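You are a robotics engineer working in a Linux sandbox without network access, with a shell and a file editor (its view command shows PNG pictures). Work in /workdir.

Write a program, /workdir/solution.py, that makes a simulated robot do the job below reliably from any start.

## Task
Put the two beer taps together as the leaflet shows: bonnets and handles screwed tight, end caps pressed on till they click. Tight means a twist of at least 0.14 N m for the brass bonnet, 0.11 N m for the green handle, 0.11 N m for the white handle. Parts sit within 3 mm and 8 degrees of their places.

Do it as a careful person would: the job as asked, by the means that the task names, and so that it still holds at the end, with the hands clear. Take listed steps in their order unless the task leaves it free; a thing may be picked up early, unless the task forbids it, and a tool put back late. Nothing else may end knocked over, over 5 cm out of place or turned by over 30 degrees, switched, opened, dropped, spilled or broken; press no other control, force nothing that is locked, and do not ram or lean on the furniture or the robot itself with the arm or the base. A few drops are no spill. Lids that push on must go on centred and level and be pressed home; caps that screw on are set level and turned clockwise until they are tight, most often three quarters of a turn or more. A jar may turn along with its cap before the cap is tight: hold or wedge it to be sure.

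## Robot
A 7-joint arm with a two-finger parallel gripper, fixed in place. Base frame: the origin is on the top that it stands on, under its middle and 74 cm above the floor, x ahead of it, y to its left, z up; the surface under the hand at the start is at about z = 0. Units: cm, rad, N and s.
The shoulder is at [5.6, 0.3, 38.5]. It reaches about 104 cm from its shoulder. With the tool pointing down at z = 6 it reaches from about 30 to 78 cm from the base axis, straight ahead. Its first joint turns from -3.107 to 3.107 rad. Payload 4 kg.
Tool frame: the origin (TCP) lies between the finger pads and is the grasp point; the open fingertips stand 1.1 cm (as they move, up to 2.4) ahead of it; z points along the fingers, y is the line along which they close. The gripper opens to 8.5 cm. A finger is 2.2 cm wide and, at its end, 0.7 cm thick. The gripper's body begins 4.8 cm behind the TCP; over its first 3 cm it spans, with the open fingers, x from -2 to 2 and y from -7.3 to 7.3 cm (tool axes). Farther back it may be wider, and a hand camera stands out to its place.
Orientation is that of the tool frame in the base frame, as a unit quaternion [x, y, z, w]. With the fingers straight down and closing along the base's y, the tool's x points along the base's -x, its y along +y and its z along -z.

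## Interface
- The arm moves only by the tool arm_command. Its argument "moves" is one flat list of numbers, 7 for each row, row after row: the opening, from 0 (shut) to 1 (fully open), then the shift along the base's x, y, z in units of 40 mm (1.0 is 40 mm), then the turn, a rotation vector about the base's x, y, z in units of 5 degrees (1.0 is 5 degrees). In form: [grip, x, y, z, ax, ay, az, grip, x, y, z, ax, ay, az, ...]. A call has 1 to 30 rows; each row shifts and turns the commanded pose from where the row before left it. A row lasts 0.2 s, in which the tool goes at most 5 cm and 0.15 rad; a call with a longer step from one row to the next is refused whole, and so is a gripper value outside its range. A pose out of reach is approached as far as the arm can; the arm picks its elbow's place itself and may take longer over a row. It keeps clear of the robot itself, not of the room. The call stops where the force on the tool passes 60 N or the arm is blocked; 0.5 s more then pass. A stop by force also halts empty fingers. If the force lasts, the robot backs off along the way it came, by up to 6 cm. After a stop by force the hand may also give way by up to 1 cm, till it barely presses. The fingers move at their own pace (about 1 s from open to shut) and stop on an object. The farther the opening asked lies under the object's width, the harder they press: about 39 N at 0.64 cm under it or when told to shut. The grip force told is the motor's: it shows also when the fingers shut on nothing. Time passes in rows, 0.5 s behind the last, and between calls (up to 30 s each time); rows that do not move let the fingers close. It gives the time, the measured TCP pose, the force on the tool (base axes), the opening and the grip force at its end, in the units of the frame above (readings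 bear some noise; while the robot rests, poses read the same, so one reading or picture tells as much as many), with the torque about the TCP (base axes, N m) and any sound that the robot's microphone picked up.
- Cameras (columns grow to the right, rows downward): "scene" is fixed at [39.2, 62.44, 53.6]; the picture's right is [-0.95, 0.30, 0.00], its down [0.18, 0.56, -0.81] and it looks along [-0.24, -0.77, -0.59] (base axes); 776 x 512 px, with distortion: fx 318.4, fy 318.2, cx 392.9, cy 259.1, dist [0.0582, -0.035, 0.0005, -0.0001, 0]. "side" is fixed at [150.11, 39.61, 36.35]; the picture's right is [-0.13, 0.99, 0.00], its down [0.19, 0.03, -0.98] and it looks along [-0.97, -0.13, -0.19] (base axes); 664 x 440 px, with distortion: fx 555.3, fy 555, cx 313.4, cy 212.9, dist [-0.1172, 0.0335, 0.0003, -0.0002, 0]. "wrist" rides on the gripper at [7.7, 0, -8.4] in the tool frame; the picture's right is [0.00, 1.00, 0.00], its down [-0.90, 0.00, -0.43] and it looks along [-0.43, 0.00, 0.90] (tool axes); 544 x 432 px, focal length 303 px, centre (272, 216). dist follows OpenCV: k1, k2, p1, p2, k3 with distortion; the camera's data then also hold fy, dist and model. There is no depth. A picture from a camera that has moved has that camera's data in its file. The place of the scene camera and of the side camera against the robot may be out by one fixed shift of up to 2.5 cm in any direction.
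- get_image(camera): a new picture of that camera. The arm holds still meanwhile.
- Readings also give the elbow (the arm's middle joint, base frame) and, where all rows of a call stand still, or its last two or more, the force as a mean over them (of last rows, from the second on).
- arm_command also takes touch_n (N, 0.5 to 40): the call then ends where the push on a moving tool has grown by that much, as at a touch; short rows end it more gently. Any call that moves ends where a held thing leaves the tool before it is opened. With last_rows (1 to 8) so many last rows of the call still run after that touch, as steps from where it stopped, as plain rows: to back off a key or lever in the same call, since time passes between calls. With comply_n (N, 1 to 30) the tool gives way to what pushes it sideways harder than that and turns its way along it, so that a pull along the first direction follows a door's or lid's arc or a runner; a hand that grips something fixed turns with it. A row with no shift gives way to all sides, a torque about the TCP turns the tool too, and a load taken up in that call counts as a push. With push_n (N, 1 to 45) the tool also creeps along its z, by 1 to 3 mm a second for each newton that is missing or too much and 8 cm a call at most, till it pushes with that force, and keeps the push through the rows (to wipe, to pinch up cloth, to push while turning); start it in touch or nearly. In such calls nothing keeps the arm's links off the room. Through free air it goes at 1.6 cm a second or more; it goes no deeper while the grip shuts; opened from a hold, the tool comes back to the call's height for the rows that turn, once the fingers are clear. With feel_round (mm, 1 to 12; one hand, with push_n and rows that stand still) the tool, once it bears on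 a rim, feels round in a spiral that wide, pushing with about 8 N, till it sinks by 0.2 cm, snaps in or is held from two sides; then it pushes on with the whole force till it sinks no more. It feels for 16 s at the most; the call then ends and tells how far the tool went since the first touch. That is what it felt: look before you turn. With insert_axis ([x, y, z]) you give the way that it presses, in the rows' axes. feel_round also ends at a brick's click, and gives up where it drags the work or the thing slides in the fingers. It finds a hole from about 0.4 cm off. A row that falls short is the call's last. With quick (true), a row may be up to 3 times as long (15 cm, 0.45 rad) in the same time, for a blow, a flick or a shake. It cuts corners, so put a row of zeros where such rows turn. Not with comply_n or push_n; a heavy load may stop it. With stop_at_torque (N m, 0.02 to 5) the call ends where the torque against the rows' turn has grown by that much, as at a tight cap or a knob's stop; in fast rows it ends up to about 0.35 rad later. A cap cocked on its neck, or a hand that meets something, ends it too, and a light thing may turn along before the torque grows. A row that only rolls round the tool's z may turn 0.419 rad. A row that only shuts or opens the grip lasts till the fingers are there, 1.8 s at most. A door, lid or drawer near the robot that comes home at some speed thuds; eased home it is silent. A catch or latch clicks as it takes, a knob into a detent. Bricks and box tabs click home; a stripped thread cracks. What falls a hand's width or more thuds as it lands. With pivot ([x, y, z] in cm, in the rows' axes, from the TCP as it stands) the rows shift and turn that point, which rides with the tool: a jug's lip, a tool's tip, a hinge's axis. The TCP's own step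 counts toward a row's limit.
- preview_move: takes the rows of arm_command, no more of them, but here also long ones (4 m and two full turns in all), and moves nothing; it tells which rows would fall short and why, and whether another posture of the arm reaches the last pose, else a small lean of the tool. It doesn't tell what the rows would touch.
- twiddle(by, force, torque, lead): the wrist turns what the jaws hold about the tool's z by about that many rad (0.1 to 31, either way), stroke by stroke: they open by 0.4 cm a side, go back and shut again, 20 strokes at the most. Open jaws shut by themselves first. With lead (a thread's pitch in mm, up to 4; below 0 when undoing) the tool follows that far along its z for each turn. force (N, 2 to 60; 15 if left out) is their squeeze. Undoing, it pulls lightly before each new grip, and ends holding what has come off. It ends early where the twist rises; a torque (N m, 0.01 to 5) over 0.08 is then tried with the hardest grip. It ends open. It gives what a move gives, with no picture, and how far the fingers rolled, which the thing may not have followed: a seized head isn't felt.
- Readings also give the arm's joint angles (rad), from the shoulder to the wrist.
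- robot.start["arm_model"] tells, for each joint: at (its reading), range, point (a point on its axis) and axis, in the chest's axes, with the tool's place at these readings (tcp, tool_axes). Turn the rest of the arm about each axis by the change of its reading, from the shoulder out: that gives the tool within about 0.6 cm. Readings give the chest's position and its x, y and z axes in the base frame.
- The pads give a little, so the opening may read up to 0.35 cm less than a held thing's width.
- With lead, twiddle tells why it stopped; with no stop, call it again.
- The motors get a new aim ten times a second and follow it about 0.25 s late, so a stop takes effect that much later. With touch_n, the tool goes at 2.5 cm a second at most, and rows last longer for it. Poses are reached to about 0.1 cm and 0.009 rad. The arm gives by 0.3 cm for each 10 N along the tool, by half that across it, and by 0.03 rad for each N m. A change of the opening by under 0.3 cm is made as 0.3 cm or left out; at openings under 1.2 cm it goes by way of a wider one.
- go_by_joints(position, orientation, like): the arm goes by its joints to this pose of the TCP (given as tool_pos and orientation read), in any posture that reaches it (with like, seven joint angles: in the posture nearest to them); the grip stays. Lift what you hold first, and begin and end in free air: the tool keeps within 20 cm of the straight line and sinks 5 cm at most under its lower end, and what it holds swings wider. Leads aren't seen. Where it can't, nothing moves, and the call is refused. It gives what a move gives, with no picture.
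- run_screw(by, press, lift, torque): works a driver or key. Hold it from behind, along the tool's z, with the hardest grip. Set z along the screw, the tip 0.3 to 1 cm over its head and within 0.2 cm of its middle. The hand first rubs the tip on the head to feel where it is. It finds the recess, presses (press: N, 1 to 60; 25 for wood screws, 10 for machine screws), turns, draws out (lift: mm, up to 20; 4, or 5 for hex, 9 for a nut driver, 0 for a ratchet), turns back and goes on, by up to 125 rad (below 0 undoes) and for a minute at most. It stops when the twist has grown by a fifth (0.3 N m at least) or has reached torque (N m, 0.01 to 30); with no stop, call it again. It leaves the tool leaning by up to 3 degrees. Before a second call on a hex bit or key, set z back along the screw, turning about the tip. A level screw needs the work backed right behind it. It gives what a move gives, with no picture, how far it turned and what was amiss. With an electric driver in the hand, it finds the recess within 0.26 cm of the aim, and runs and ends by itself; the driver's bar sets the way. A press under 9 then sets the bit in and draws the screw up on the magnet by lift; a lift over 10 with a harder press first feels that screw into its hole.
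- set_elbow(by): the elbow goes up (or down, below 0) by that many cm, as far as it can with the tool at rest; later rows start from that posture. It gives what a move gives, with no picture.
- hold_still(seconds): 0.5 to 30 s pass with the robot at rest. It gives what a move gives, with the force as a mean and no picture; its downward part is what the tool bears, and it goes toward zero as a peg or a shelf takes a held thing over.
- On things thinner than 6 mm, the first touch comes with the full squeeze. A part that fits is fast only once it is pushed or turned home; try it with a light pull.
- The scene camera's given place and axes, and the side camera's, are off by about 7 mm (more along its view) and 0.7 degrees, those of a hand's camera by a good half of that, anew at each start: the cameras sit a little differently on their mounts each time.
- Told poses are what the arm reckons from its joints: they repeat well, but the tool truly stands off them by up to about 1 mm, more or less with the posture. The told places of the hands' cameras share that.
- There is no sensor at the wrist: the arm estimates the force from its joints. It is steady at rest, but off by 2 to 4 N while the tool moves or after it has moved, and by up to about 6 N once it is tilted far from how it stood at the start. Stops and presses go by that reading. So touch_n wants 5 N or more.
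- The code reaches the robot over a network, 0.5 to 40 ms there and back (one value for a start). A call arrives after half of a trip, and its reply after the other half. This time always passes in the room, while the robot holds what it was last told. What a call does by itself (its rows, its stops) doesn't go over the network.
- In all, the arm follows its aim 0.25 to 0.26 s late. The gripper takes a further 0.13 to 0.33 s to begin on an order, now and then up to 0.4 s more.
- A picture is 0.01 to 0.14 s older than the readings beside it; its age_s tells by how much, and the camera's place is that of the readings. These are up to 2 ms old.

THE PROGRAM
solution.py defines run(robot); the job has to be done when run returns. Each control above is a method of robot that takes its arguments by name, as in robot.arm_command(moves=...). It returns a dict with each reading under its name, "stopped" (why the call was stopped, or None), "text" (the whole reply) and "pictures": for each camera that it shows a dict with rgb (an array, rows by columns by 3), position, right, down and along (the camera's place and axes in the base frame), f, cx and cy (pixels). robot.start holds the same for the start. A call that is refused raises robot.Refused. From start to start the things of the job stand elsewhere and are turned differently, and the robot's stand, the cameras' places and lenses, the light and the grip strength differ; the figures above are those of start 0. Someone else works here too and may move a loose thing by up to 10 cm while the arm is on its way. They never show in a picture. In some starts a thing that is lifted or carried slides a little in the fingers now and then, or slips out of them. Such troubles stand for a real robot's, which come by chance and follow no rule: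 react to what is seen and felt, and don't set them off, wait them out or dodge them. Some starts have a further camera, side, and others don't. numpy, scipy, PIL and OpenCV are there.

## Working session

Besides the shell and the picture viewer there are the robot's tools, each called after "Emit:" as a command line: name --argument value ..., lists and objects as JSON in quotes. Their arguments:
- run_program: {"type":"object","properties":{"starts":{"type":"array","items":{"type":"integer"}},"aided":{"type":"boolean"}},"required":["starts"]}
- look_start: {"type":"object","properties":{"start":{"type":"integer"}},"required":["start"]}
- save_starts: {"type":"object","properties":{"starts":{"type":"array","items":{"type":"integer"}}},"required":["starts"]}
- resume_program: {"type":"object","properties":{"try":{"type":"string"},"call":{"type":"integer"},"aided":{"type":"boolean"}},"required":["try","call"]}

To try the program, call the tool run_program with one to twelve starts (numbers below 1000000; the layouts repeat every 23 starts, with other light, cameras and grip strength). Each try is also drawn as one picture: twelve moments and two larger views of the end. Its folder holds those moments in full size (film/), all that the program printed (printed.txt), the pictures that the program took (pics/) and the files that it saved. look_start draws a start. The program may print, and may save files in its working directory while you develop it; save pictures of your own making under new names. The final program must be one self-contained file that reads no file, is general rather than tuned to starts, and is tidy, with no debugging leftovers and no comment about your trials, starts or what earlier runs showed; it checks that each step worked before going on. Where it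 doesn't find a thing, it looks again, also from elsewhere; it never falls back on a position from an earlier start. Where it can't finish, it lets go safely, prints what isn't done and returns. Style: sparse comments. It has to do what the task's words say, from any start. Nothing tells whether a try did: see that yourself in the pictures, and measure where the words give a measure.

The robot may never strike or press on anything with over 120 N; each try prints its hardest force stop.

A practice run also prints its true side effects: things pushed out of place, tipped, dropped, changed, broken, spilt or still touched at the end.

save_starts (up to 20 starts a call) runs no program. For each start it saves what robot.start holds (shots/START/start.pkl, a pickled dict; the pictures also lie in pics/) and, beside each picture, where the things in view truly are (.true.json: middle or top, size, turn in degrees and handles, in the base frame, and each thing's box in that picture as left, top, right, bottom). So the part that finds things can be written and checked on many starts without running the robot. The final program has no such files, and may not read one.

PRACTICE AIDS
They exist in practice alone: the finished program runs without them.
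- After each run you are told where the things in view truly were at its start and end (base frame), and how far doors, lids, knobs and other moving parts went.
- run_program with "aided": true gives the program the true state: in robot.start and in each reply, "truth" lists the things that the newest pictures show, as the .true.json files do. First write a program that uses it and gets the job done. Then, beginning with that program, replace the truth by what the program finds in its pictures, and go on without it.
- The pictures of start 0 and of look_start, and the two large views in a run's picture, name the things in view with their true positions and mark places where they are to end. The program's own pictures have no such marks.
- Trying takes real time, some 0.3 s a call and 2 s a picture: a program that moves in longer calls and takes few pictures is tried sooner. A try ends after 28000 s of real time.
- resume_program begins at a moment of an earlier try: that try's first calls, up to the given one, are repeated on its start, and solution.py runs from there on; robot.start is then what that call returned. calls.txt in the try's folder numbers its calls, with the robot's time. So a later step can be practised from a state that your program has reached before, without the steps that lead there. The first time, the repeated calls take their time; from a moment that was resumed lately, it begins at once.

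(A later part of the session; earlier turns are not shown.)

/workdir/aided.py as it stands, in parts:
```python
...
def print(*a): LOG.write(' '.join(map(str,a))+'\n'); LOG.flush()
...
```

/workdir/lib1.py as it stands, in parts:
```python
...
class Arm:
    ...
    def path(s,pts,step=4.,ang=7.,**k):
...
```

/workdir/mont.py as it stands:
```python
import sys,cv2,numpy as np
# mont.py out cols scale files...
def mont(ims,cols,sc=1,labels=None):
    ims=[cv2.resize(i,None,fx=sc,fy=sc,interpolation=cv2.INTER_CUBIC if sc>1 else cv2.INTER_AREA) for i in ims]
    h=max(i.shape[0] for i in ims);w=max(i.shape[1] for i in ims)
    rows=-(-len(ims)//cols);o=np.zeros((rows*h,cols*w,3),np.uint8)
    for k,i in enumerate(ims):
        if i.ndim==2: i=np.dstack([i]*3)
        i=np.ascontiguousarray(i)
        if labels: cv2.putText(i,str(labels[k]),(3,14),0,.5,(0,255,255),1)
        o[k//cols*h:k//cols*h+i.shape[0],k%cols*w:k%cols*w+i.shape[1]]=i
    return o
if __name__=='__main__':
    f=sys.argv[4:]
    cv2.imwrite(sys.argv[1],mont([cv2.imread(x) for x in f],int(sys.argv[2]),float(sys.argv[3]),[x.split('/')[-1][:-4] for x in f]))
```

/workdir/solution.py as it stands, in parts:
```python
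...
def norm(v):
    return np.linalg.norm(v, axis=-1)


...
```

Emit:
run_program --starts '[69,70,71,72,73,74,75,76,77,78,79,80]'

```text
start 69: the program ran to its end; ended at 1081 s after 474 calls; force stops 0; side effects: none; picture: runs/052_start69/film.png
truly, at the start (base frame, cm): tap tower middle [49.4, 12.8, 11.2], turned 42.0 degrees; drip pan middle [35.0, -12.7, 2.1], turned 30.0 degrees; drip grid middle [28.7, -1.9, 3.1], turned 30.0 degrees; rubber seal middle [67.5, 18.1, 1.4], turned 45.0 degrees; friction ring middle [74.6, 25.1, 1.4], turned 45.0 degrees; steel collar middle [63.6, 21.9, 1.7], turned 45.0 degrees; rubber seal middle [71.1, 21.6, 1.4], turned 45.0 degrees; friction ring middle [78.1, 28.7, 1.4], turned 45.0 degrees; steel collar middle [67.2, 25.5, 1.7], turned 45.0 degrees; brass bonnet middle [60.8, 28.3, 2.4], turned 45.0 degrees; green handle middle [62.9, 40.3, 5.1], turned 45.0 degrees; orange end cap middle [70.7, 29.0, 1.9], turned 45.0 degrees; brass bonnet middle [67.9, 35.4, 2.4], turned 45.0 degrees; white handle middle [55.8, 33.3, 5.1], turned 45.0 degrees; blue end cap middle [74.2, 32.6, 1.9], turned 45.0 degrees; tap parts board middle [65.7, 30.4, 1.1], turned 45.0 degrees
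truly, at the end (base frame, cm): tap tower middle [49.4, 12.8, 11.2], turned 42.0 degrees; drip pan middle [53.3, 8.4, 2.3], turned 43.0 degrees; drip grid middle [53.2, 8.5, 3.8], turned 43.0 degrees; rubber seal middle [46.0, 9.0, 18.1], turned 48.0 degrees; friction ring middle [46.0, 9.0, 18.9], turned 76.0 degrees; steel collar middle [46.0, 9.0, 20.5], turned 67.0 degrees; rubber seal middle [53.5, 15.7, 18.1], turned 95.0 degrees; friction ring middle [53.4, 15.8, 18.9], turned 66.0 degrees; steel collar middle [53.3, 15.8, 20.5], turned 67.0 degrees; brass bonnet middle [46.0, 9.0, 18.4], turned 81.0 degrees; green handle middle [46.0, 9.0, 25.3], turned 54.0 degrees; orange end cap middle [46.0, 9.0, 29.6], turned 64.0 degrees; brass bonnet middle [53.4, 15.8, 18.4], turned 46.0 degrees; white handle middle [53.4, 15.8, 25.3], turned 55.0 degrees; blue end cap middle [53.4, 15.8, 29.6], turned 62.0 degrees; tap parts board middle [65.7, 30.5, 1.1], turned 45.0 degrees

start 70: the program ran to its end; ended at 1009 s after 458 calls; force stops 0; side effects: none; picture: runs/052_start70/film.png
truly, at the start (base frame, cm): tap tower middle [51.9, 10.3, 11.2], turned 42.0 degrees; drip pan middle [31.4, -14.6, 2.1], turned 48.0 degrees; drip grid middle [22.1, -6.2, 3.1], turned 48.0 degrees; rubber seal middle [67.5, 18.1, 1.4], turned 45.0 degrees; friction ring middle [74.6, 25.1, 1.4], turned 45.0 degrees; steel collar middle [63.6, 21.9, 1.7], turned 45.0 degrees; rubber seal middle [71.1, 21.6, 1.4], turned 45.0 degrees; friction ring middle [78.1, 28.7, 1.4], turned 45.0 degrees; steel collar middle [67.2, 25.5, 1.7], turned 45.0 degrees; brass bonnet middle [60.8, 28.3, 2.4], turned 45.0 degrees; green handle middle [62.9, 40.3, 5.1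], turned 45.0 degrees; orange end cap middle [70.7, 29.0, 1.9], turned 45.0 degrees; brass bonnet middle [67.9, 35.4, 2.4], turned 45.0 degrees; white handle middle [55.8, 33.3, 5.1], turned 45.0 degrees; blue end cap middle [74.2, 32.6, 1.9], turned 45.0 degrees; drip tray board middle [26.6, -10.2, 1.1], turned 48.0 degrees
truly, at the end (base frame, cm): tap tower middle [51.9, 10.3, 11.2], turned 42.0 degrees; drip pan middle [55.7, 5.9, 2.3], turned 41.0 degrees; drip grid middle [55.7, 6.1, 3.8], turned 41.0 degrees; rubber seal middle [48.6, 6.6, 18.1], turned 97.0 degrees; friction ring middle [48.5, 6.6, 18.9], turned 67.0 degrees; steel collar middle [48.6, 6.7, 20.5], turned 67.0 degrees; rubber seal middle [56.0, 13.3, 18.1], turned 96.0 degrees; friction ring middle [56.0, 13.3, 18.9], turned 65.0 degrees; steel collar middle [55.9, 13.3, 20.5], turned 64.0 degrees; brass bonnet middle [48.5, 6.6, 18.4], turned 78.0 degrees; green handle middle [48.5, 6.6, 25.3], turned 53.0 degrees; orange end cap middle [48.5, 6.6, 29.6], turned 67.0 degrees; brass bonnet middle [56.0, 13.3, 18.4], turned 43.0 degrees; white handle middle [56.0, 13.3, 25.3], turned 55.0 degrees; blue end cap middle [56.0, 13.3, 29.6], turned 61.0 degrees; tap parts board middle [65.7, 30.3, 1.1], turned 45.0 degrees

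start 71: the program ran to its end; ended at 1035 s after 465 calls; force stops 0; side effects: none; picture: runs/052_start71/film.png
truly, at the start (base frame, cm): tap tower middle [49.2, 12.6, 11.2], turned 46.0 degrees; drip pan middle [32.5, -16.7, 2.1], turned 34.0 degrees; drip grid middle [25.6, -6.3, 3.1], turned 34.0 degrees; rubber seal middle [67.5, 18.1, 1.4], turned 45.0 degrees; friction ring middle [74.6, 25.1, 1.4], turned 45.0 degrees; steel collar middle [63.6, 21.9, 1.7], turned 45.0 degrees; rubber seal middle [71.1, 21.6, 1.4], turned 45.0 degrees; friction ring middle [78.1, 28.7, 1.4], turned 45.0 degrees; steel collar middle [67.2, 25.5, 1.7], turned 45.0 degrees; brass bonnet middle [60.8, 28.3, 2.4], turned 45.0 degrees; green handle middle [62.9, 40.3, 5.1], turned 45.0 degrees; orange end cap middle [70.7, 29.0, 1.9], turned 45.0 degrees; brass bonnet middle [67.9, 35.4, 2.4], turned 45.0 degrees; white handle middle [55.8, 33.3, 5.1], turned 45.0 degrees; blue end cap middle [74.2, 32.6, 1.9], turned 45.0 degrees; left curtain middle [14.2, 59.9, 43.4], slid to 64.46 (shut 0.0, open 80.6)
truly, at the end (base frame, cm): tap tower middle [49.2, 12.6, 11.2], turned 46.0 degrees; drip pan middle [53.4, 8.6, 2.3], turned 47.0 degrees; drip grid middle [53.3, 8.6, 3.8], turned 47.0 degrees; rubber seal middle [46.1, 8.7, 18.1], turned 51.0 degrees; friction ring middle [46.0, 8.7, 18.9], turned 72.0 degrees; steel collar middle [46.1, 8.6, 20.5], turned 71.0 degrees; rubber seal middle [53.1, 15.8, 18.1], turned 98.0 degrees; friction ring middle [53.0, 15.8, 18.9], turned 70.0 degrees; steel collar middle [53.0, 15.8, 20.5], turned 70.0 degrees; brass bonnet middle [46.1, 8.6, 18.4], turned 83.0 degrees; green handle middle [46.1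, 8.6, 25.3], turned 57.0 degrees; orange end cap middle [46.1, 8.6, 29.8], turned 67.0 degrees; brass bonnet middle [53.0, 15.8, 18.4], turned 48.0 degrees; white handle middle [53.0, 15.8, 25.3], turned 59.0 degrees; blue end cap middle [53.0, 15.8, 29.6], turned 66.0 degrees; tap parts board middle [65.7, 30.4, 1.1], turned 45.0 degrees
truly, parts that move: left curtain slides from 0 (shut) to 806 (open) mm: 644.6 at the start, 644.6 to 644.6 on the way, 644.6 at the end

start 72: the program ran to its end; ended at 1005 s after 455 calls; force stops 0; side effects: none; picture: runs/052_start72/film.png
truly, at the start (base frame, cm): tap tower middle [46.2, 9.6, 11.2], turned 41.0 degrees; drip pan middle [34.6, -15.4, 2.1], turned 40.0 degrees; drip grid middle [26.5, -5.8, 3.1], turned 40.0 degrees; rubber seal middle [67.1, 18.6, 1.4], turned 46.0 degrees; friction ring middle [74.1, 25.7, 1.4], turned 46.0 degrees; steel collar middle [63.2, 22.5, 1.7], turned 46.0 degrees; rubber seal middle [70.6, 22.2, 1.4], turned 46.0 degrees; friction ring middle [77.6, 29.3, 1.4], turned 46.0 degrees; steel collar middle [66.7, 26.0, 1.7], turned 46.0 degrees; brass bonnet middle [60.3, 28.8, 2.4], turned 46.0 degrees; green handle middle [62.3, 40.8, 5.1], turned 46.0 degrees; orange end cap middle [70.2, 29.6, 1.9], turned 46.0 degrees; brass bonnet middle [67.3, 35.9, 2.4], turned 46.0 degrees; white handle middle [55.3, 33.7, 5.1], turned 46.0 degrees; blue end cap middle [73.7, 33.2, 1.9], turned 46.0 degrees; drip tray board middle [30.4, -10.4, 1.1], turned 40.0 degrees
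truly, at the end (base frame, cm): tap tower middle [46.2, 9.6, 11.2], turned 41.0 degrees; drip pan middle [50.0, 5.1, 2.3], turned 41.0 degrees; drip grid middle [49.9, 5.2, 3.8], turned 41.0 degrees; rubber seal middle [42.8, 5.9, 18.1], turned 45.0 degrees; friction ring middle [42.7, 5.9, 18.9], turned 66.0 degrees; steel collar middle [42.7, 6.0, 20.5], turned 65.0 degrees; rubber seal middle [50.3, 12.4, 18.1], turned 43.0 degrees; friction ring middle [50.4, 12.5, 18.9], turned 65.0 degrees; steel collar middle [50.3, 12.4, 20.5], turned 63.0 degrees; brass bonnet middle [42.8, 6.0, 18.4], turned 76.0 degrees; green handle middle [42.8, 6.0, 25.3], turned 51.0 degrees; orange end cap middle [42.8, 6.0, 29.6], turned 61.0 degrees; brass bonnet middle [50.3, 12.5, 18.4], turned 45.0 degrees; white handle middle [50.3, 12.5, 25.3], turned 55.0 degrees; blue end cap middle [50.3, 12.5, 29.6], turned 59.0 degrees

start 73: the program ran to its end; ended at 1183 s after 537 calls; force stops 0; side effects: none; picture: runs/052_start73/film.png
truly, at the start (base frame, cm): tap tower middle [48.9, 14.3, 11.2], turned 48.0 degrees; drip pan middle [34.8, -13.4, 2.1], turned 38.0 degrees; drip grid middle [27.1, -3.6, 3.1], turned 38.0 degrees; rubber seal middle [67.5, 18.1, 1.4], turned 45.0 degrees; friction ring middle [74.6, 25.1, 1.4], turned 45.0 degrees; steel collar middle [63.6, 21.9, 1.7], turned 45.0 degrees; rubber seal middle [71.1, 21.6, 1.4], turned 45.0 degrees; friction ring middle [78.1, 28.7, 1.4], turned 45.0 degrees; steel collar middle [67.2, 25.5, 1.7], turned 45.0 degrees; brass bonnet middle [60.8, 28.3, 2.4], turned 45.0 degrees; green handle middle [62.9, 40.3, 5.1], turned 45.0 degrees; orange end cap middle [70.7, 29.0, 1.9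], turned 45.0 degrees; brass bonnet middle [67.9, 35.4, 2.4], turned 45.0 degrees; white handle middle [55.8, 33.3, 5.1], turned 45.0 degrees; blue end cap middle [74.2, 32.6, 1.9], turned 45.0 degrees; left curtain middle [14.2, 59.9, 43.4], slid to 64.46 (shut 0.0, open 80.6)
truly, at the end (base frame, cm): tap tower middle [48.9, 14.0, 11.2], turned 47.0 degrees; drip pan middle [53.2, 10.0, 2.3], turned 47.0 degrees; drip grid middle [53.1, 10.1, 3.8], turned 47.0 degrees; rubber seal middle [45.9, 10.1, 18.1], turned 56.0 degrees; friction ring middle [45.8, 10.1, 18.9], turned 86.0 degrees; steel collar middle [45.9, 10.1, 20.5], turned 72.0 degrees; rubber seal middle [52.8, 17.4, 18.1], turned 109.0 degrees; friction ring middle [52.7, 17.3, 18.9], turned 79.0 degrees; steel collar middle [52.7, 17.3, 20.5], turned 70.0 degrees; brass bonnet middle [45.9, 10.0, 18.4], turned 83.0 degrees; green handle middle [45.9, 10.0, 25.3], turned 57.0 degrees; orange end cap middle [45.9, 10.0, 29.6], turned 69.0 degrees; brass bonnet middle [52.7, 17.3, 18.4], turned 51.0 degrees; white handle middle [52.7, 17.3, 25.3], turned 58.0 degrees; blue end cap middle [52.7, 17.3, 29.6], turned 66.0 degrees; tap parts board middle [65.6, 30.4, 1.1], turned 45.0 degrees
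truly, parts that move: left curtain slides from 0 (shut) to 806 (open) mm: 644.6 at the start, 644.6 to 644.6 on the way, 644.6 at the end

start 74: the program ran to its end; ended at 1014 s after 451 calls; force stops 0; side effects: none; picture: runs/052_start74/film.png
truly, at the start (base frame, cm): tap tower middle [48.4, 10.5, 11.2], turned 52.0 degrees; drip pan middle [32.0, -15.4, 2.1], turned 32.0 degrees; drip grid middle [25.5, -4.8, 3.1], turned 32.0 degrees; rubber seal middle [67.5, 18.1, 1.4], turned 45.0 degrees; friction ring middle [74.6, 25.1, 1.4], turned 45.0 degrees; steel collar middle [63.6, 21.9, 1.7], turned 45.0 degrees; rubber seal middle [71.1, 21.6, 1.4], turned 45.0 degrees; friction ring middle [78.1, 28.7, 1.4], turned 45.0 degrees; steel collar middle [67.2, 25.5, 1.7], turned 45.0 degrees; brass bonnet middle [60.8, 28.3, 2.4], turned 45.0 degrees; green handle middle [62.9, 40.3, 5.1], turned 45.0 degrees; orange end cap middle [70.7, 29.0, 1.9], turned 45.0 degrees; brass bonnet middle [67.9, 35.4, 2.4], turned 45.0 degrees; white handle middle [55.8, 33.3, 5.1], turned 45.0 degrees; blue end cap middle [74.2, 32.6, 1.9], turned 45.0 degrees; tap parts board middle [65.7, 30.4, 1.1], turned 45.0 degrees
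truly, at the end (base frame, cm): tap tower middle [48.4, 10.5, 11.2], turned 52.0 degrees; drip pan middle [53.0, 7.0, 2.3], turned 52.0 degrees; drip grid middle [52.9, 7.1, 3.8], turned 52.0 degrees; rubber seal middle [45.7, 6.3, 18.1], turned 60.0 degrees; friction ring middle [45.7, 6.3, 18.9], turned 77.0 degrees; steel collar middle [45.7, 6.3, 20.5], turned 78.0 degrees; rubber seal middle [51.9, 14.1, 18.1], turned 117.0 degrees; friction ring middle [51.8, 14.2, 18.9], turned 80.0 degrees; steel collar middle [51.8, 14.2, 20.5], turned 75.0 degrees; brass bonnet middle [45.7, 6.3, 18.4], turned 90.0 degrees; green handle middle [45.7, 6.3, 25.3], turned 63.0 degrees; orange end cap middle [45.7, 6.3, 29.6], turned 73.0 degrees; brass bonnet middle [51.9, 14.2, 18.4], turned 54.0 degrees; white handle middle [51.9, 14.2, 25.3], turned 65.0 degrees; blue end cap middle [51.9, 14.2, 29.6], turned 76.0 degrees

start 75: the program ran to its end; ended at 1053 s after 477 calls; force stops 0; side effects: none; picture: runs/052_start75/film.png
truly, at the start (base frame, cm): tap tower middle [51.4, 8.3, 11.2], turned 36.0 degrees; drip pan middle [32.3, -16.3, 2.1], turned 46.0 degrees; drip grid middle [23.3, -7.6, 3.1], turned 46.0 degrees; rubber seal middle [67.5, 18.0, 1.4], turned 45.0 degrees; friction ring middle [74.6, 25.1, 1.4], turned 45.0 degrees; steel collar middle [63.6, 21.9, 1.7], turned 45.0 degrees; rubber seal middle [71.1, 21.6, 1.4], turned 45.0 degrees; friction ring middle [78.1, 28.6, 1.4], turned 45.0 degrees; steel collar middle [67.2, 25.5, 1.7], turned 45.0 degrees; brass bonnet middle [60.8, 28.3, 2.4], turned 45.0 degrees; green handle middle [62.9, 40.3, 5.1], turned 45.0 degrees; orange end cap middle [70.7, 29.0, 1.9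], turned 45.0 degrees; brass bonnet middle [67.9, 35.4, 2.4], turned 45.0 degrees; white handle middle [55.9, 33.2, 5.1], turned 45.0 degrees; blue end cap middle [74.2, 32.5, 1.9], turned 45.0 degrees; orange t-shirt middle [27.9, 31.3, 1.3], its own corners (two of the hem, then the upper outer ends) [[16.6, 32.6, 2.5], [26.8, 42.9, 2.4], [23.3, 29.7, 1.0], [30.1, 34.7, 0.5]], the middle of its top edge [34.3, 25.0, 0.6], 22% lying open
truly, at the end (base frame, cm): tap tower middle [51.4, 8.3, 11.2], turned 36.0 degrees; drip pan middle [54.8, 3.5, 2.3], turned 36.0 degrees; drip grid middle [54.8, 3.5, 3.8], turned 36.0 degrees; rubber seal middle [47.7, 4.9, 18.1], turned 46.0 degrees; friction ring middle [47.6, 4.9, 18.9], turned 82.0 degrees; steel collar middle [47.6, 4.9, 20.5], turned 61.0 degrees; rubber seal middle [55.8, 10.8, 18.1], turned 99.0 degrees; friction ring middle [55.7, 10.8, 18.9], turned 48.0 degrees; steel collar middle [55.8, 10.7, 20.5], turned 59.0 degrees; brass bonnet middle [47.6, 5.0, 18.4], turned 73.0 degrees; green handle middle [47.6, 5.0, 25.3], turned 48.0 degrees; orange end cap middle [47.6, 5.0, 29.6], turned 57.0 degrees; brass bonnet middle [55.7, 10.8, 18.4], turned 36.0 degrees; white handle middle [55.7, 10.8, 25.3], turned 48.0 degrees; blue end cap middle [55.7, 10.8, 29.6], turned 55.0 degrees
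truly, parts that move: left curtain slides from 0 (shut) to 806 (open) mm: 644.6 at the start, 644.6 to 644.6 on the way, 644.6 at the end

start 76: the program ran to its end; ended at 999 s after 452 calls; force stops 0; side effects: none; picture: runs/052_start76/film.png
truly, at the start (base frame, cm): tap tower middle [46.9, 11.4, 11.2], turned 47.0 degrees; drip pan middle [32.0, -11.9, 2.1], turned 47.0 degrees; drip grid middle [22.8, -3.4, 3.1], turned 47.0 degrees; rubber seal middle [67.5, 18.1, 1.4], turned 45.0 degrees; friction ring middle [74.6, 25.1, 1.4], turned 45.0 degrees; steel collar middle [63.6, 21.9, 1.7], turned 45.0 degrees; rubber seal middle [71.1, 21.6, 1.4], turned 45.0 degrees; friction ring middle [78.1, 28.7, 1.4], turned 45.0 degrees; steel collar middle [67.2, 25.5, 1.7], turned 45.0 degrees; brass bonnet middle [60.8, 28.3, 2.4], turned 45.0 degrees; green handle middle [62.9, 40.3, 5.1], turned 45.0 degrees; orange end cap middle [70.7, 29.0, 1.9], turned 45.0 degrees; brass bonnet middle [67.9, 35.4, 2.4], turned 45.0 degrees; white handle middle [55.8, 33.3, 5.1], turned 45.0 degrees; blue end cap middle [74.2, 32.6, 1.9], turned 45.0 degrees; tap parts board middle [65.7, 30.4, 1.1], turned 45.0 degrees
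truly, at the end (base frame, cm): tap tower middle [46.9, 11.4, 11.2], turned 47.0 degrees; drip pan middle [51.2, 7.5, 2.3], turned 47.0 degrees; drip grid middle [51.1, 7.5, 3.8], turned 47.0 degrees; rubber seal middle [43.8, 7.4, 18.1], turned 101.0 degrees; friction ring middle [43.7, 7.5, 18.9], turned 72.0 degrees; steel collar middle [43.8, 7.5, 20.5], turned 72.0 degrees; rubber seal middle [50.7, 14.7, 18.1], turned 48.0 degrees; friction ring middle [50.6, 14.7, 18.9], turned 72.0 degrees; steel collar middle [50.6, 14.7, 20.5], turned 70.0 degrees; brass bonnet middle [43.8, 7.5, 18.4], turned 82.0 degrees; green handle middle [43.8, 7.5, 25.3], turned 61.0 degrees; orange end cap middle [43.8, 7.5, 29.6], turned 68.0 degrees; brass bonnet middle [50.7, 14.7, 18.4], turned 47.0 degrees; white handle middle [50.7, 14.7, 25.3], turned 62.0 degrees; blue end cap middle [50.7, 14.7, 29.6], turned 67.0 degrees

start 77: the program ran to its end; ended at 1100 s after 512 calls; force stops 0; side effects: none; picture: runs/052_start77/film.png
truly, at the start (base frame, cm): tap tower middle [48.5, 10.6, 11.2], turned 51.0 degrees; drip pan middle [32.8, -15.3, 2.1], turned 49.0 degrees; drip grid middle [23.4, -7.0, 3.1], turned 49.0 degrees; rubber seal middle [66.8, 18.7, 1.4], turned 44.0 degrees; friction ring middle [74.1, 25.6, 1.4], turned 44.0 degrees; steel collar middle [63.0, 22.7, 1.7], turned 44.0 degrees; rubber seal middle [70.4, 22.2, 1.4], turned 44.0 degrees; friction ring middle [77.7, 29.1, 1.4], turned 44.0 degrees; steel collar middle [66.7, 26.2, 1.7], turned 44.0 degrees; brass bonnet middle [60.4, 29.2, 2.4], turned 44.0 degrees; green handle middle [62.8, 41.1, 5.1], turned 44.0 degrees; orange end cap middle [70.3, 29.6, 1.9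], turned 44.0 degrees; brass bonnet middle [67.6, 36.1, 2.4], turned 44.0 degrees; white handle middle [55.5, 34.2, 5.1], turned 44.0 degrees; blue end cap middle [73.9, 33.1, 1.9], turned 44.0 degrees; left curtain middle [14.2, 59.9, 43.4], slid to 64.46 (shut 0.0, open 80.6)
truly, at the end (base frame, cm): tap tower middle [48.5, 10.6, 11.2], turned 51.0 degrees; drip pan middle [53.1, 7.0, 2.3], turned 51.0 degrees; drip grid middle [52.9, 7.0, 3.8], turned 51.0 degrees; rubber seal middle [45.8, 6.4, 18.1], turned 53.0 degrees; friction ring middle [45.7, 6.4, 18.9], turned 74.0 degrees; steel collar middle [45.7, 6.5, 20.5], turned 73.0 degrees; rubber seal middle [52.1, 14.1, 18.1], turned 50.0 degrees; friction ring middle [52.0, 14.2, 18.9], turned 63.0 degrees; steel collar middle [52.0, 14.1, 20.5], turned 71.0 degrees; brass bonnet middle [45.7, 6.4, 18.4], turned 51.0 degrees; green handle middle [45.7, 6.4, 25.3], turned 59.0 degrees; orange end cap middle [45.7, 6.4, 29.6], turned 71.0 degrees; brass bonnet middle [52.0, 14.2, 18.4], turned 50.0 degrees; white handle middle [52.0, 14.2, 25.3], turned 59.0 degrees; blue end cap middle [52.0, 14.2, 29.6], turned 66.0 degrees
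truly, parts that move: left curtain slides from 0 (shut) to 806 (open) mm: 644.6 at the start, 644.6 to 644.6 on the way, 644.6 at the end

start 78: the program ran to its end; ended at 1021 s after 452 calls; force stops 0; side effects: none; picture: runs/052_start78/film.png
truly, at the start (base frame, cm): tap tower middle [50.8, 8.5, 11.2], turned 56.0 degrees; drip pan middle [34.9, -13.5, 2.1], turned 57.0 degrees; drip grid middle [24.4, -6.7, 3.1], turned 57.0 degrees; rubber seal middle [67.5, 18.1, 1.4], turned 45.0 degrees; friction ring middle [74.6, 25.1, 1.4], turned 45.0 degrees; steel collar middle [63.6, 21.9, 1.7], turned 45.0 degrees; rubber seal middle [71.1, 21.6, 1.4], turned 45.0 degrees; friction ring middle [78.1, 28.7, 1.4], turned 45.0 degrees; steel collar middle [67.2, 25.5, 1.7], turned 45.0 degrees; brass bonnet middle [60.8, 28.3, 2.4], turned 45.0 degrees; green handle middle [62.9, 40.3, 5.1], turned 45.0 degrees; orange end cap middle [70.7, 29.0, 1.9], turned 45.0 degrees; brass bonnet middle [67.9, 35.4, 2.4], turned 45.0 degrees; white handle middle [55.8, 33.3, 5.1], turned 45.0 degrees; blue end cap middle [74.2, 32.6, 1.9], turned 45.0 degrees
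truly, at the end (base frame, cm): tap tower middle [50.8, 8.5, 11.2], turned 56.0 degrees; drip pan middle [55.6, 5.2, 2.3], turned 57.0 degrees; drip grid middle [55.6, 5.2, 3.8], turned 57.0 degrees; rubber seal middle [48.5, 4.0, 18.1], turned 61.0 degrees; friction ring middle [48.4, 4.1, 18.9], turned 84.0 degrees; steel collar middle [48.4, 4.0, 20.5], turned 88.0 degrees; rubber seal middle [54.1, 12.3, 18.1], turned 65.0 degrees; friction ring middle [53.9, 12.3, 18.9], turned 81.0 degrees; steel collar middle [54.0, 12.4, 20.5], turned 79.0 degrees; brass bonnet middle [48.5, 4.0, 18.4], turned 92.0 degrees; green handle middle [48.5, 4.0, 25.3], turned 66.0 degrees; orange end cap middle [48.5, 4.0, 29.6], turned 83.0 degrees; brass bonnet middle [54.0, 12.3, 18.4], turned 56.0 degrees; white handle middle [54.0, 12.3, 25.3], turned 69.0 degrees; blue end cap middle [54.0, 12.3, 29.6], turned 76.0 degrees

start 79: the program ran to its end; ended at 1036 s after 461 calls; force stops 0; side effects: none; picture: runs/052_start79/film.png
truly, at the start (base frame, cm): tap tower middle [49.6, 9.4, 11.2], turned 51.0 degrees; drip pan middle [34.8, -12.2, 2.1], turned 41.0 degrees; drip grid middle [26.5, -2.8, 3.1], turned 41.0 degrees; rubber seal middle [67.5, 18.1, 1.4], turned 45.0 degrees; friction ring middle [74.6, 25.1, 1.4], turned 45.0 degrees; steel collar middle [63.6, 21.9, 1.7], turned 45.0 degrees; rubber seal middle [71.1, 21.6, 1.4], turned 45.0 degrees; friction ring middle [78.1, 28.7, 1.4], turned 45.0 degrees; steel collar middle [67.2, 25.5, 1.7], turned 45.0 degrees; brass bonnet middle [60.8, 28.3, 2.4], turned 45.0 degrees; green handle middle [62.9, 40.3, 5.1], turned 45.0 degrees; orange end cap middle [70.7, 29.0, 1.9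], turned 45.0 degrees; brass bonnet middle [67.9, 35.4, 2.4], turned 45.0 degrees; white handle middle [55.8, 33.3, 5.1], turned 45.0 degrees; blue end cap middle [74.2, 32.6, 1.9], turned 45.0 degrees; orange t-shirt middle [27.9, 31.3, 1.3], its own corners (two of the hem, then the upper outer ends) [[16.6, 32.6, 2.5], [26.8, 42.9, 2.4], [23.3, 29.7, 1.0], [30.0, 34.8, 0.5]], the middle of its top edge [34.3, 25.0, 0.6], 22% lying open
truly, at the end (base frame, cm): tap tower middle [49.6, 9.4, 11.2], turned 51.0 degrees; drip pan middle [54.3, 5.8, 2.3], turned 51.0 degrees; drip grid middle [54.2, 5.7, 3.8], turned 52.0 degrees; rubber seal middle [46.9, 5.2, 18.1], turned 67.0 degrees; friction ring middle [46.8, 5.2, 18.9], turned 78.0 degrees; steel collar middle [46.9, 5.2, 20.5], turned 77.0 degrees; rubber seal middle [53.2, 13.0, 18.1], turned 104.0 degrees; friction ring middle [53.1, 13.0, 18.9], turned 70.0 degrees; steel collar middle [53.1, 12.9, 20.5], turned 85.0 degrees; brass bonnet middle [46.9, 5.2, 18.4], turned 90.0 degrees; green handle middle [46.9, 5.2, 25.3], turned 62.0 degrees; orange end cap middle [46.9, 5.2, 29.6], turned 73.0 degrees; brass bonnet middle [53.1, 13.0, 18.4], turned 52.0 degrees; white handle middle [53.1, 13.0, 25.3], turned 64.0 degrees; blue end cap middle [53.1, 13.0, 29.6], turned 71.0 degrees

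start 80: the program ran to its end; ended at 1017 s after 450 calls; force stops 0; side effects: none; picture: runs/052_start80/film.png
truly, at the start (base frame, cm): tap tower middle [47.8, 10.6, 11.2], turned 33.0 degrees; drip pan middle [34.3, -14.1, 2.1], turned 55.0 degrees; drip grid middle [24.1, -6.9, 3.1], turned 55.0 degrees; rubber seal middle [67.5, 18.0, 1.4], turned 45.0 degrees; friction ring middle [74.6, 25.1, 1.4], turned 45.0 degrees; steel collar middle [63.6, 21.9, 1.7], turned 45.0 degrees; rubber seal middle [71.1, 21.6, 1.4], turned 45.0 degrees; friction ring middle [78.1, 28.6, 1.4], turned 45.0 degrees; steel collar middle [67.2, 25.5, 1.7], turned 45.0 degrees; brass bonnet middle [60.8, 28.3, 2.4], turned 45.0 degrees; green handle middle [62.9, 40.3, 5.1], turned 45.0 degrees; orange end cap middle [70.7, 29.0, 1.9], turned 45.0 degrees; brass bonnet middle [67.9, 35.4, 2.4], turned 45.0 degrees; white handle middle [55.9, 33.2, 5.1], turned 45.0 degrees; blue end cap middle [74.2, 32.5, 1.9], turned 45.0 degrees; left curtain middle [14.2, 59.9, 43.4], slid to 64.46 (shut 0.0, open 80.6)
truly, at the end (base frame, cm): tap tower middle [47.8, 10.6, 11.2], turned 33.0 degrees; drip pan middle [51.0, 5.8, 2.3], turned 33.0 degrees; drip grid middle [50.9, 5.9, 3.8], turned 33.0 degrees; rubber seal middle [43.9, 7.4, 18.1], turned 87.0 degrees; friction ring middle [43.9, 7.5, 18.9], turned 59.0 degrees; steel collar middle [43.9, 7.5, 20.5], turned 58.0 degrees; rubber seal middle [52.3, 12.9, 18.1], turned 35.0 degrees; friction ring middle [52.2, 12.9, 18.9], turned 57.0 degrees; steel collar middle [52.3, 12.9, 20.5], turned 56.0 degrees; brass bonnet middle [43.9, 7.4, 18.4], turned -170.0 degrees; green handle middle [43.9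, 7.4, 25.3], turned 45.0 degrees; orange end cap middle [43.9, 7.4, 29.6], turned 54.0 degrees; brass bonnet middle [52.3, 12.9, 18.4], turned 33.0 degrees; white handle middle [52.3, 12.9, 25.3], turned 46.0 degrees; blue end cap middle [52.3, 12.9, 29.6], turned 53.0 degrees
truly, parts that move: left curtain slides from 0 (shut) to 806 (open) mm: 644.6 at the start, 644.6 to 644.6 on the way, 644.6 at the end
```

```bash
cd /workdir && cmp solution.py keep_052_final.py && cmp solution.py runs/052_start80/solution.py && echo "final file unchanged"; for s in $(seq 69 80); do echo "$s: printed [$(cat runs/052_start$s/printed.txt)] twiddles $(grep -c twiddle runs/052_start$s/calls.txt) pictures $(grep -c get_image runs/052_start$s/calls.txt)"; done
python3 - <<'EOF'
import numpy as np
D = {69:((49.4,12.8,42),(53.3,8.4),(53.2,8.5)),70:((51.9,10.3,42),(55.7,5.9),(55.7,6.1)),71:((49.2,12.6,46),(53.4,8.6),(53.3,8.6)),
72:((46.2,9.6,41),(50.0,5.1),(49.9,5.2)),73:((48.9,14.0,47),(53.2,10.0),(53.1,10.1)),74:((48.4,10.5,52),(53.0,7.0),(52.9,7.1)),
75:((51.4,8.3,36),(54.8,3.5),(54.8,3.5)),76:((46.9,11.4,47),(51.2,7.5),(51.1,7.5)),77:((48.5,10.6,51),(53.1,7.0),(52.9,7.0)),
78:((50.8,8.5,56),(55.6,5.2),(55.6,5.2)),79:((49.6,9.4,51),(54.3,5.8),(54.2,5.7)),80:((47.8,10.6,33),(51.0,5.8),(50.9,5.9))}
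for s,(t,*ps) in D.items():
    a=np.radians(t[2]); R=np.array([[np.cos(a),-np.sin(a)],[np.sin(a),np.cos(a)]])
    print(s,'pan, grid off (mm):',[round(10*float(np.linalg.norm((np.array(p)-t[:2])@R-[0,-5.75])),1) for p in ps])
EOF
for s in 73 77; do echo "--- $s picture calls"; grep "get_image\|twiddle" runs/052_start$s/calls.txt | awk '{printf "%s%s ", $1, ($4=="twiddle"?"T":"")}'; echo; done; echo '--- 74'; grep "get_image\|twiddle" runs/052_start74/calls.txt | awk '{printf "%s%s ", $1, ($4=="twiddle"?"T":"")}'
```

```text
final file unchanged
69: printed [] twiddles 8 pictures 67
70: printed [] twiddles 8 pictures 64
71: printed [] twiddles 8 pictures 67
72: printed [] twiddles 8 pictures 64
73: printed [] twiddles 8 pictures 77
74: printed [] twiddles 8 pictures 64
75: printed [] twiddles 8 pictures 67
76: printed [] twiddles 8 pictures 64
77: printed [] twiddles 8 pictures 79
78: printed [] twiddles 8 pictures 61
79: printed [] twiddles 8 pictures 64
80: printed [] twiddles 8 pictures 64
69 pan, grid off (mm): [1.4, 0.5]
70 pan, grid off (mm): [1.4, 0.9]
71 pan, grid off (mm): [0.6, 0.4]
72 pan, grid off (mm): [1.6, 0.9]
73 pan, grid off (mm): [1.2, 0.2]
74 pan, grid off (mm): [0.8, 1.4]
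75 pan, grid off (mm): [1.5, 1.5]
76 pan, grid off (mm): [1.0, 0.2]
77 pan, grid off (mm): [1.3, 0.7]
78 pan, grid off (mm): [0.9, 0.9]
79 pan, grid off (mm): [2.3, 1.5]
80 pan, grid off (mm): [0.7, 1.3]
--- 73 picture calls
7 9 11 13 15 17 19 21 23 25 40 42 44 46 48 63 65 67 76 78 80 95 97 99 114 116 118 127 129 134 136 138 140 142 144 146 148 170 177 182 200 207 212 231 238 243 258 265 270 285 297 303 310 315 322 327 332T 333T 344 351 356 360T 361T 372 379 384 398 405 410 425 432 437 442T 443T 454 461 466 471T 472T 483 490 495 511 518 523 
--- 77 picture calls
7 9 11 13 15 17 19 21 23 25 40 42 44 46 48 63 65 67 76 78 83 85 87 89 91 93 95 97 122 129 134 152 159 164 182 189 194 208 215 220 234 239 245 252 258 260 262 264 266 268 270 272 277 283 289 294 301 306 310T 311T 322 329 334 339T 340T 351 358 363 377 384 389 403 410 415 419T 420T 431 438 443 448T 449T 460 467 472 487 494 499 
--- 74
7 9 11 13 15 17 19 21 23 25 40 42 44 46 48 63 65 67 76 78 83 85 87 89 91 93 95 97 119 126 131 150 157 162 181 188 193 207 214 219 233 240 245 250T 251T 262 269 274 278T 279T 290 297 302 316 323 328 342 349 354 359T 360T 371 378 383 387T 388T 399 406 411 426 433 438 
```

View /workdir/runs/052_start71/film.png

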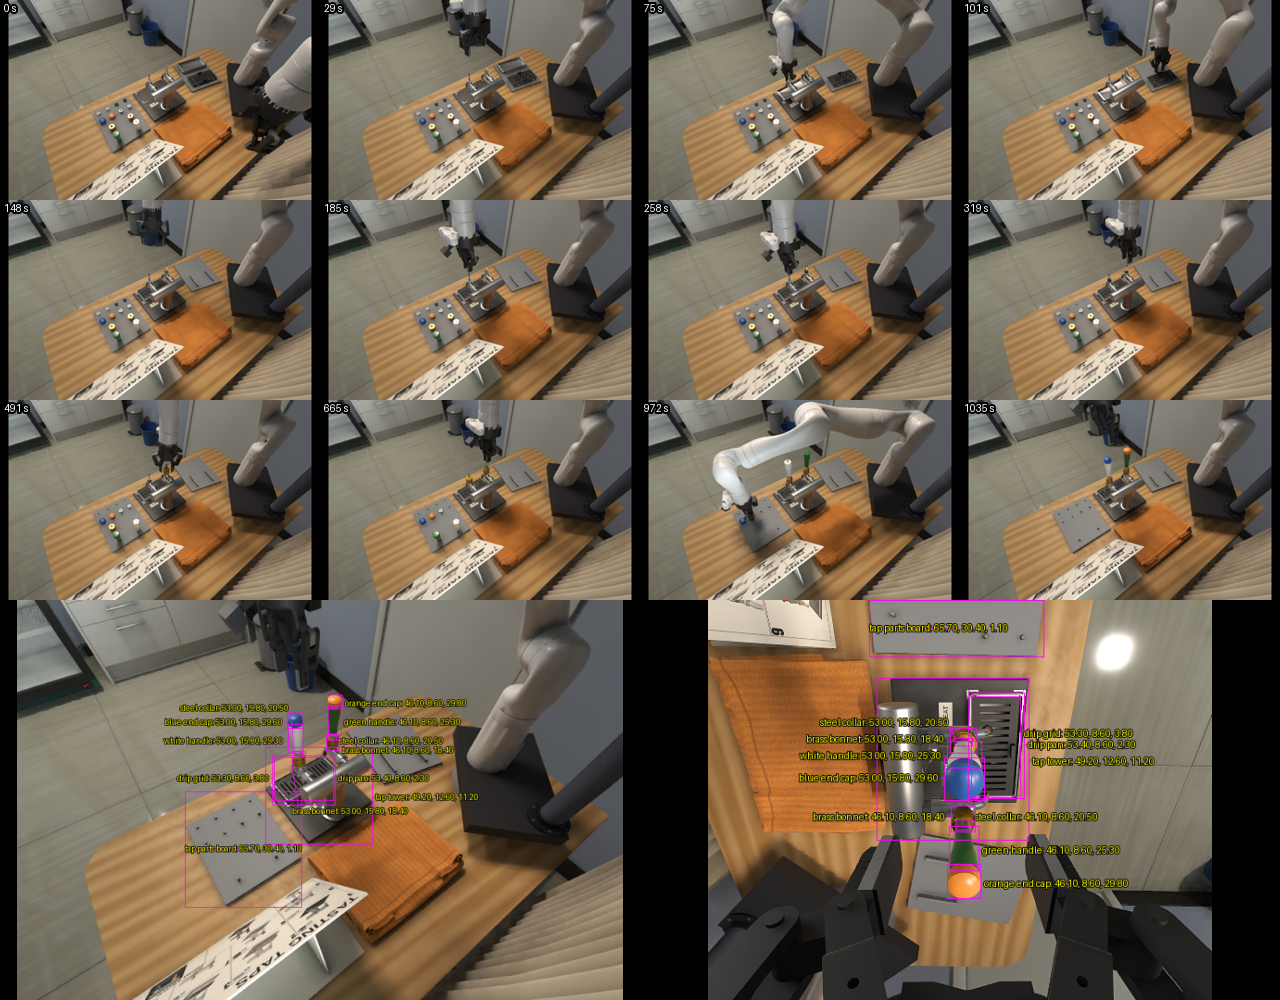

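```bash
cd /workdir && python3 - <<'EOF'
import glob, os, cv2
from mont import mont
def pics(s):
    f = [x for x in sorted(glob.glob(f'runs/052_start{s}/pics/*_wrist.png'), key=lambda x: int(os.path.basename(x).split('_')[0])) if '/000_' not in x]
    c = [l.split()[0] for l in open(f'runs/052_start{s}/calls.txt') if 'get_image' in l]
    return dict(zip(map(int, c), f[-len(c):]))
a, b = pics(77), pics(73)
sel = [('77', a, k) for k in (208, 234, 277, 294)] + [('73', b, k) for k in (40, 63, 76, 78, 80, 95, 114, 127)]
cv2.imwrite('v/a.png', mont([cv2.imread(d[k]) for _, d, k in sel], 4, 0.75, [f'{n} #{k}' for n, _, k in sel]))
EOF
```

```text
(no output)
```

View /workdir/v/a.png

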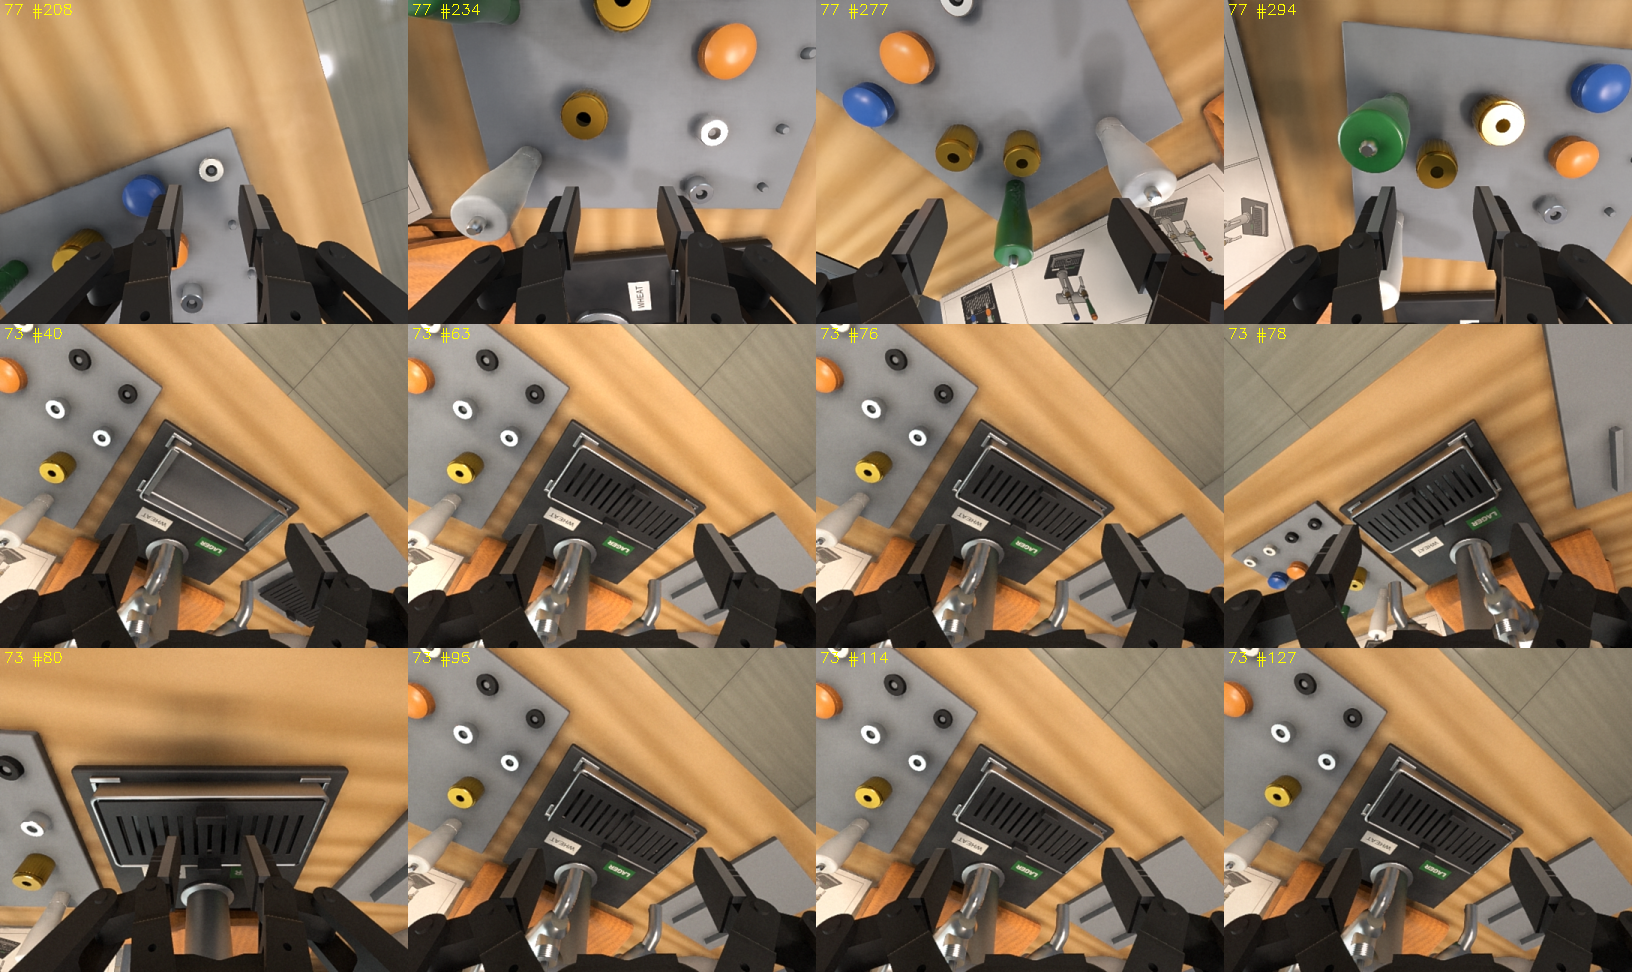

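```bash
cd /workdir && cmp solution.py runs/052_start69/solution.py && python3 -m py_compile solution.py && echo ok && grep -n "^import\|^from" solution.py && grep -n -i "#\|\"\"\"" solution.py | grep -i "trial\|start\b\|earlier\|debug\|todo\|run [0-9]"; grep -c "open(\|truth\|pickle\|np.load\|imread" solution.py; wc -l solution.py
```

```text
ok
2:from collections import namedtuple
3:from itertools import product
5:import cv2
6:import numpy as np
7:from scipy.optimize import least_squares
8:from scipy.spatial.transform import Rotation
0
1307 solution.py
```

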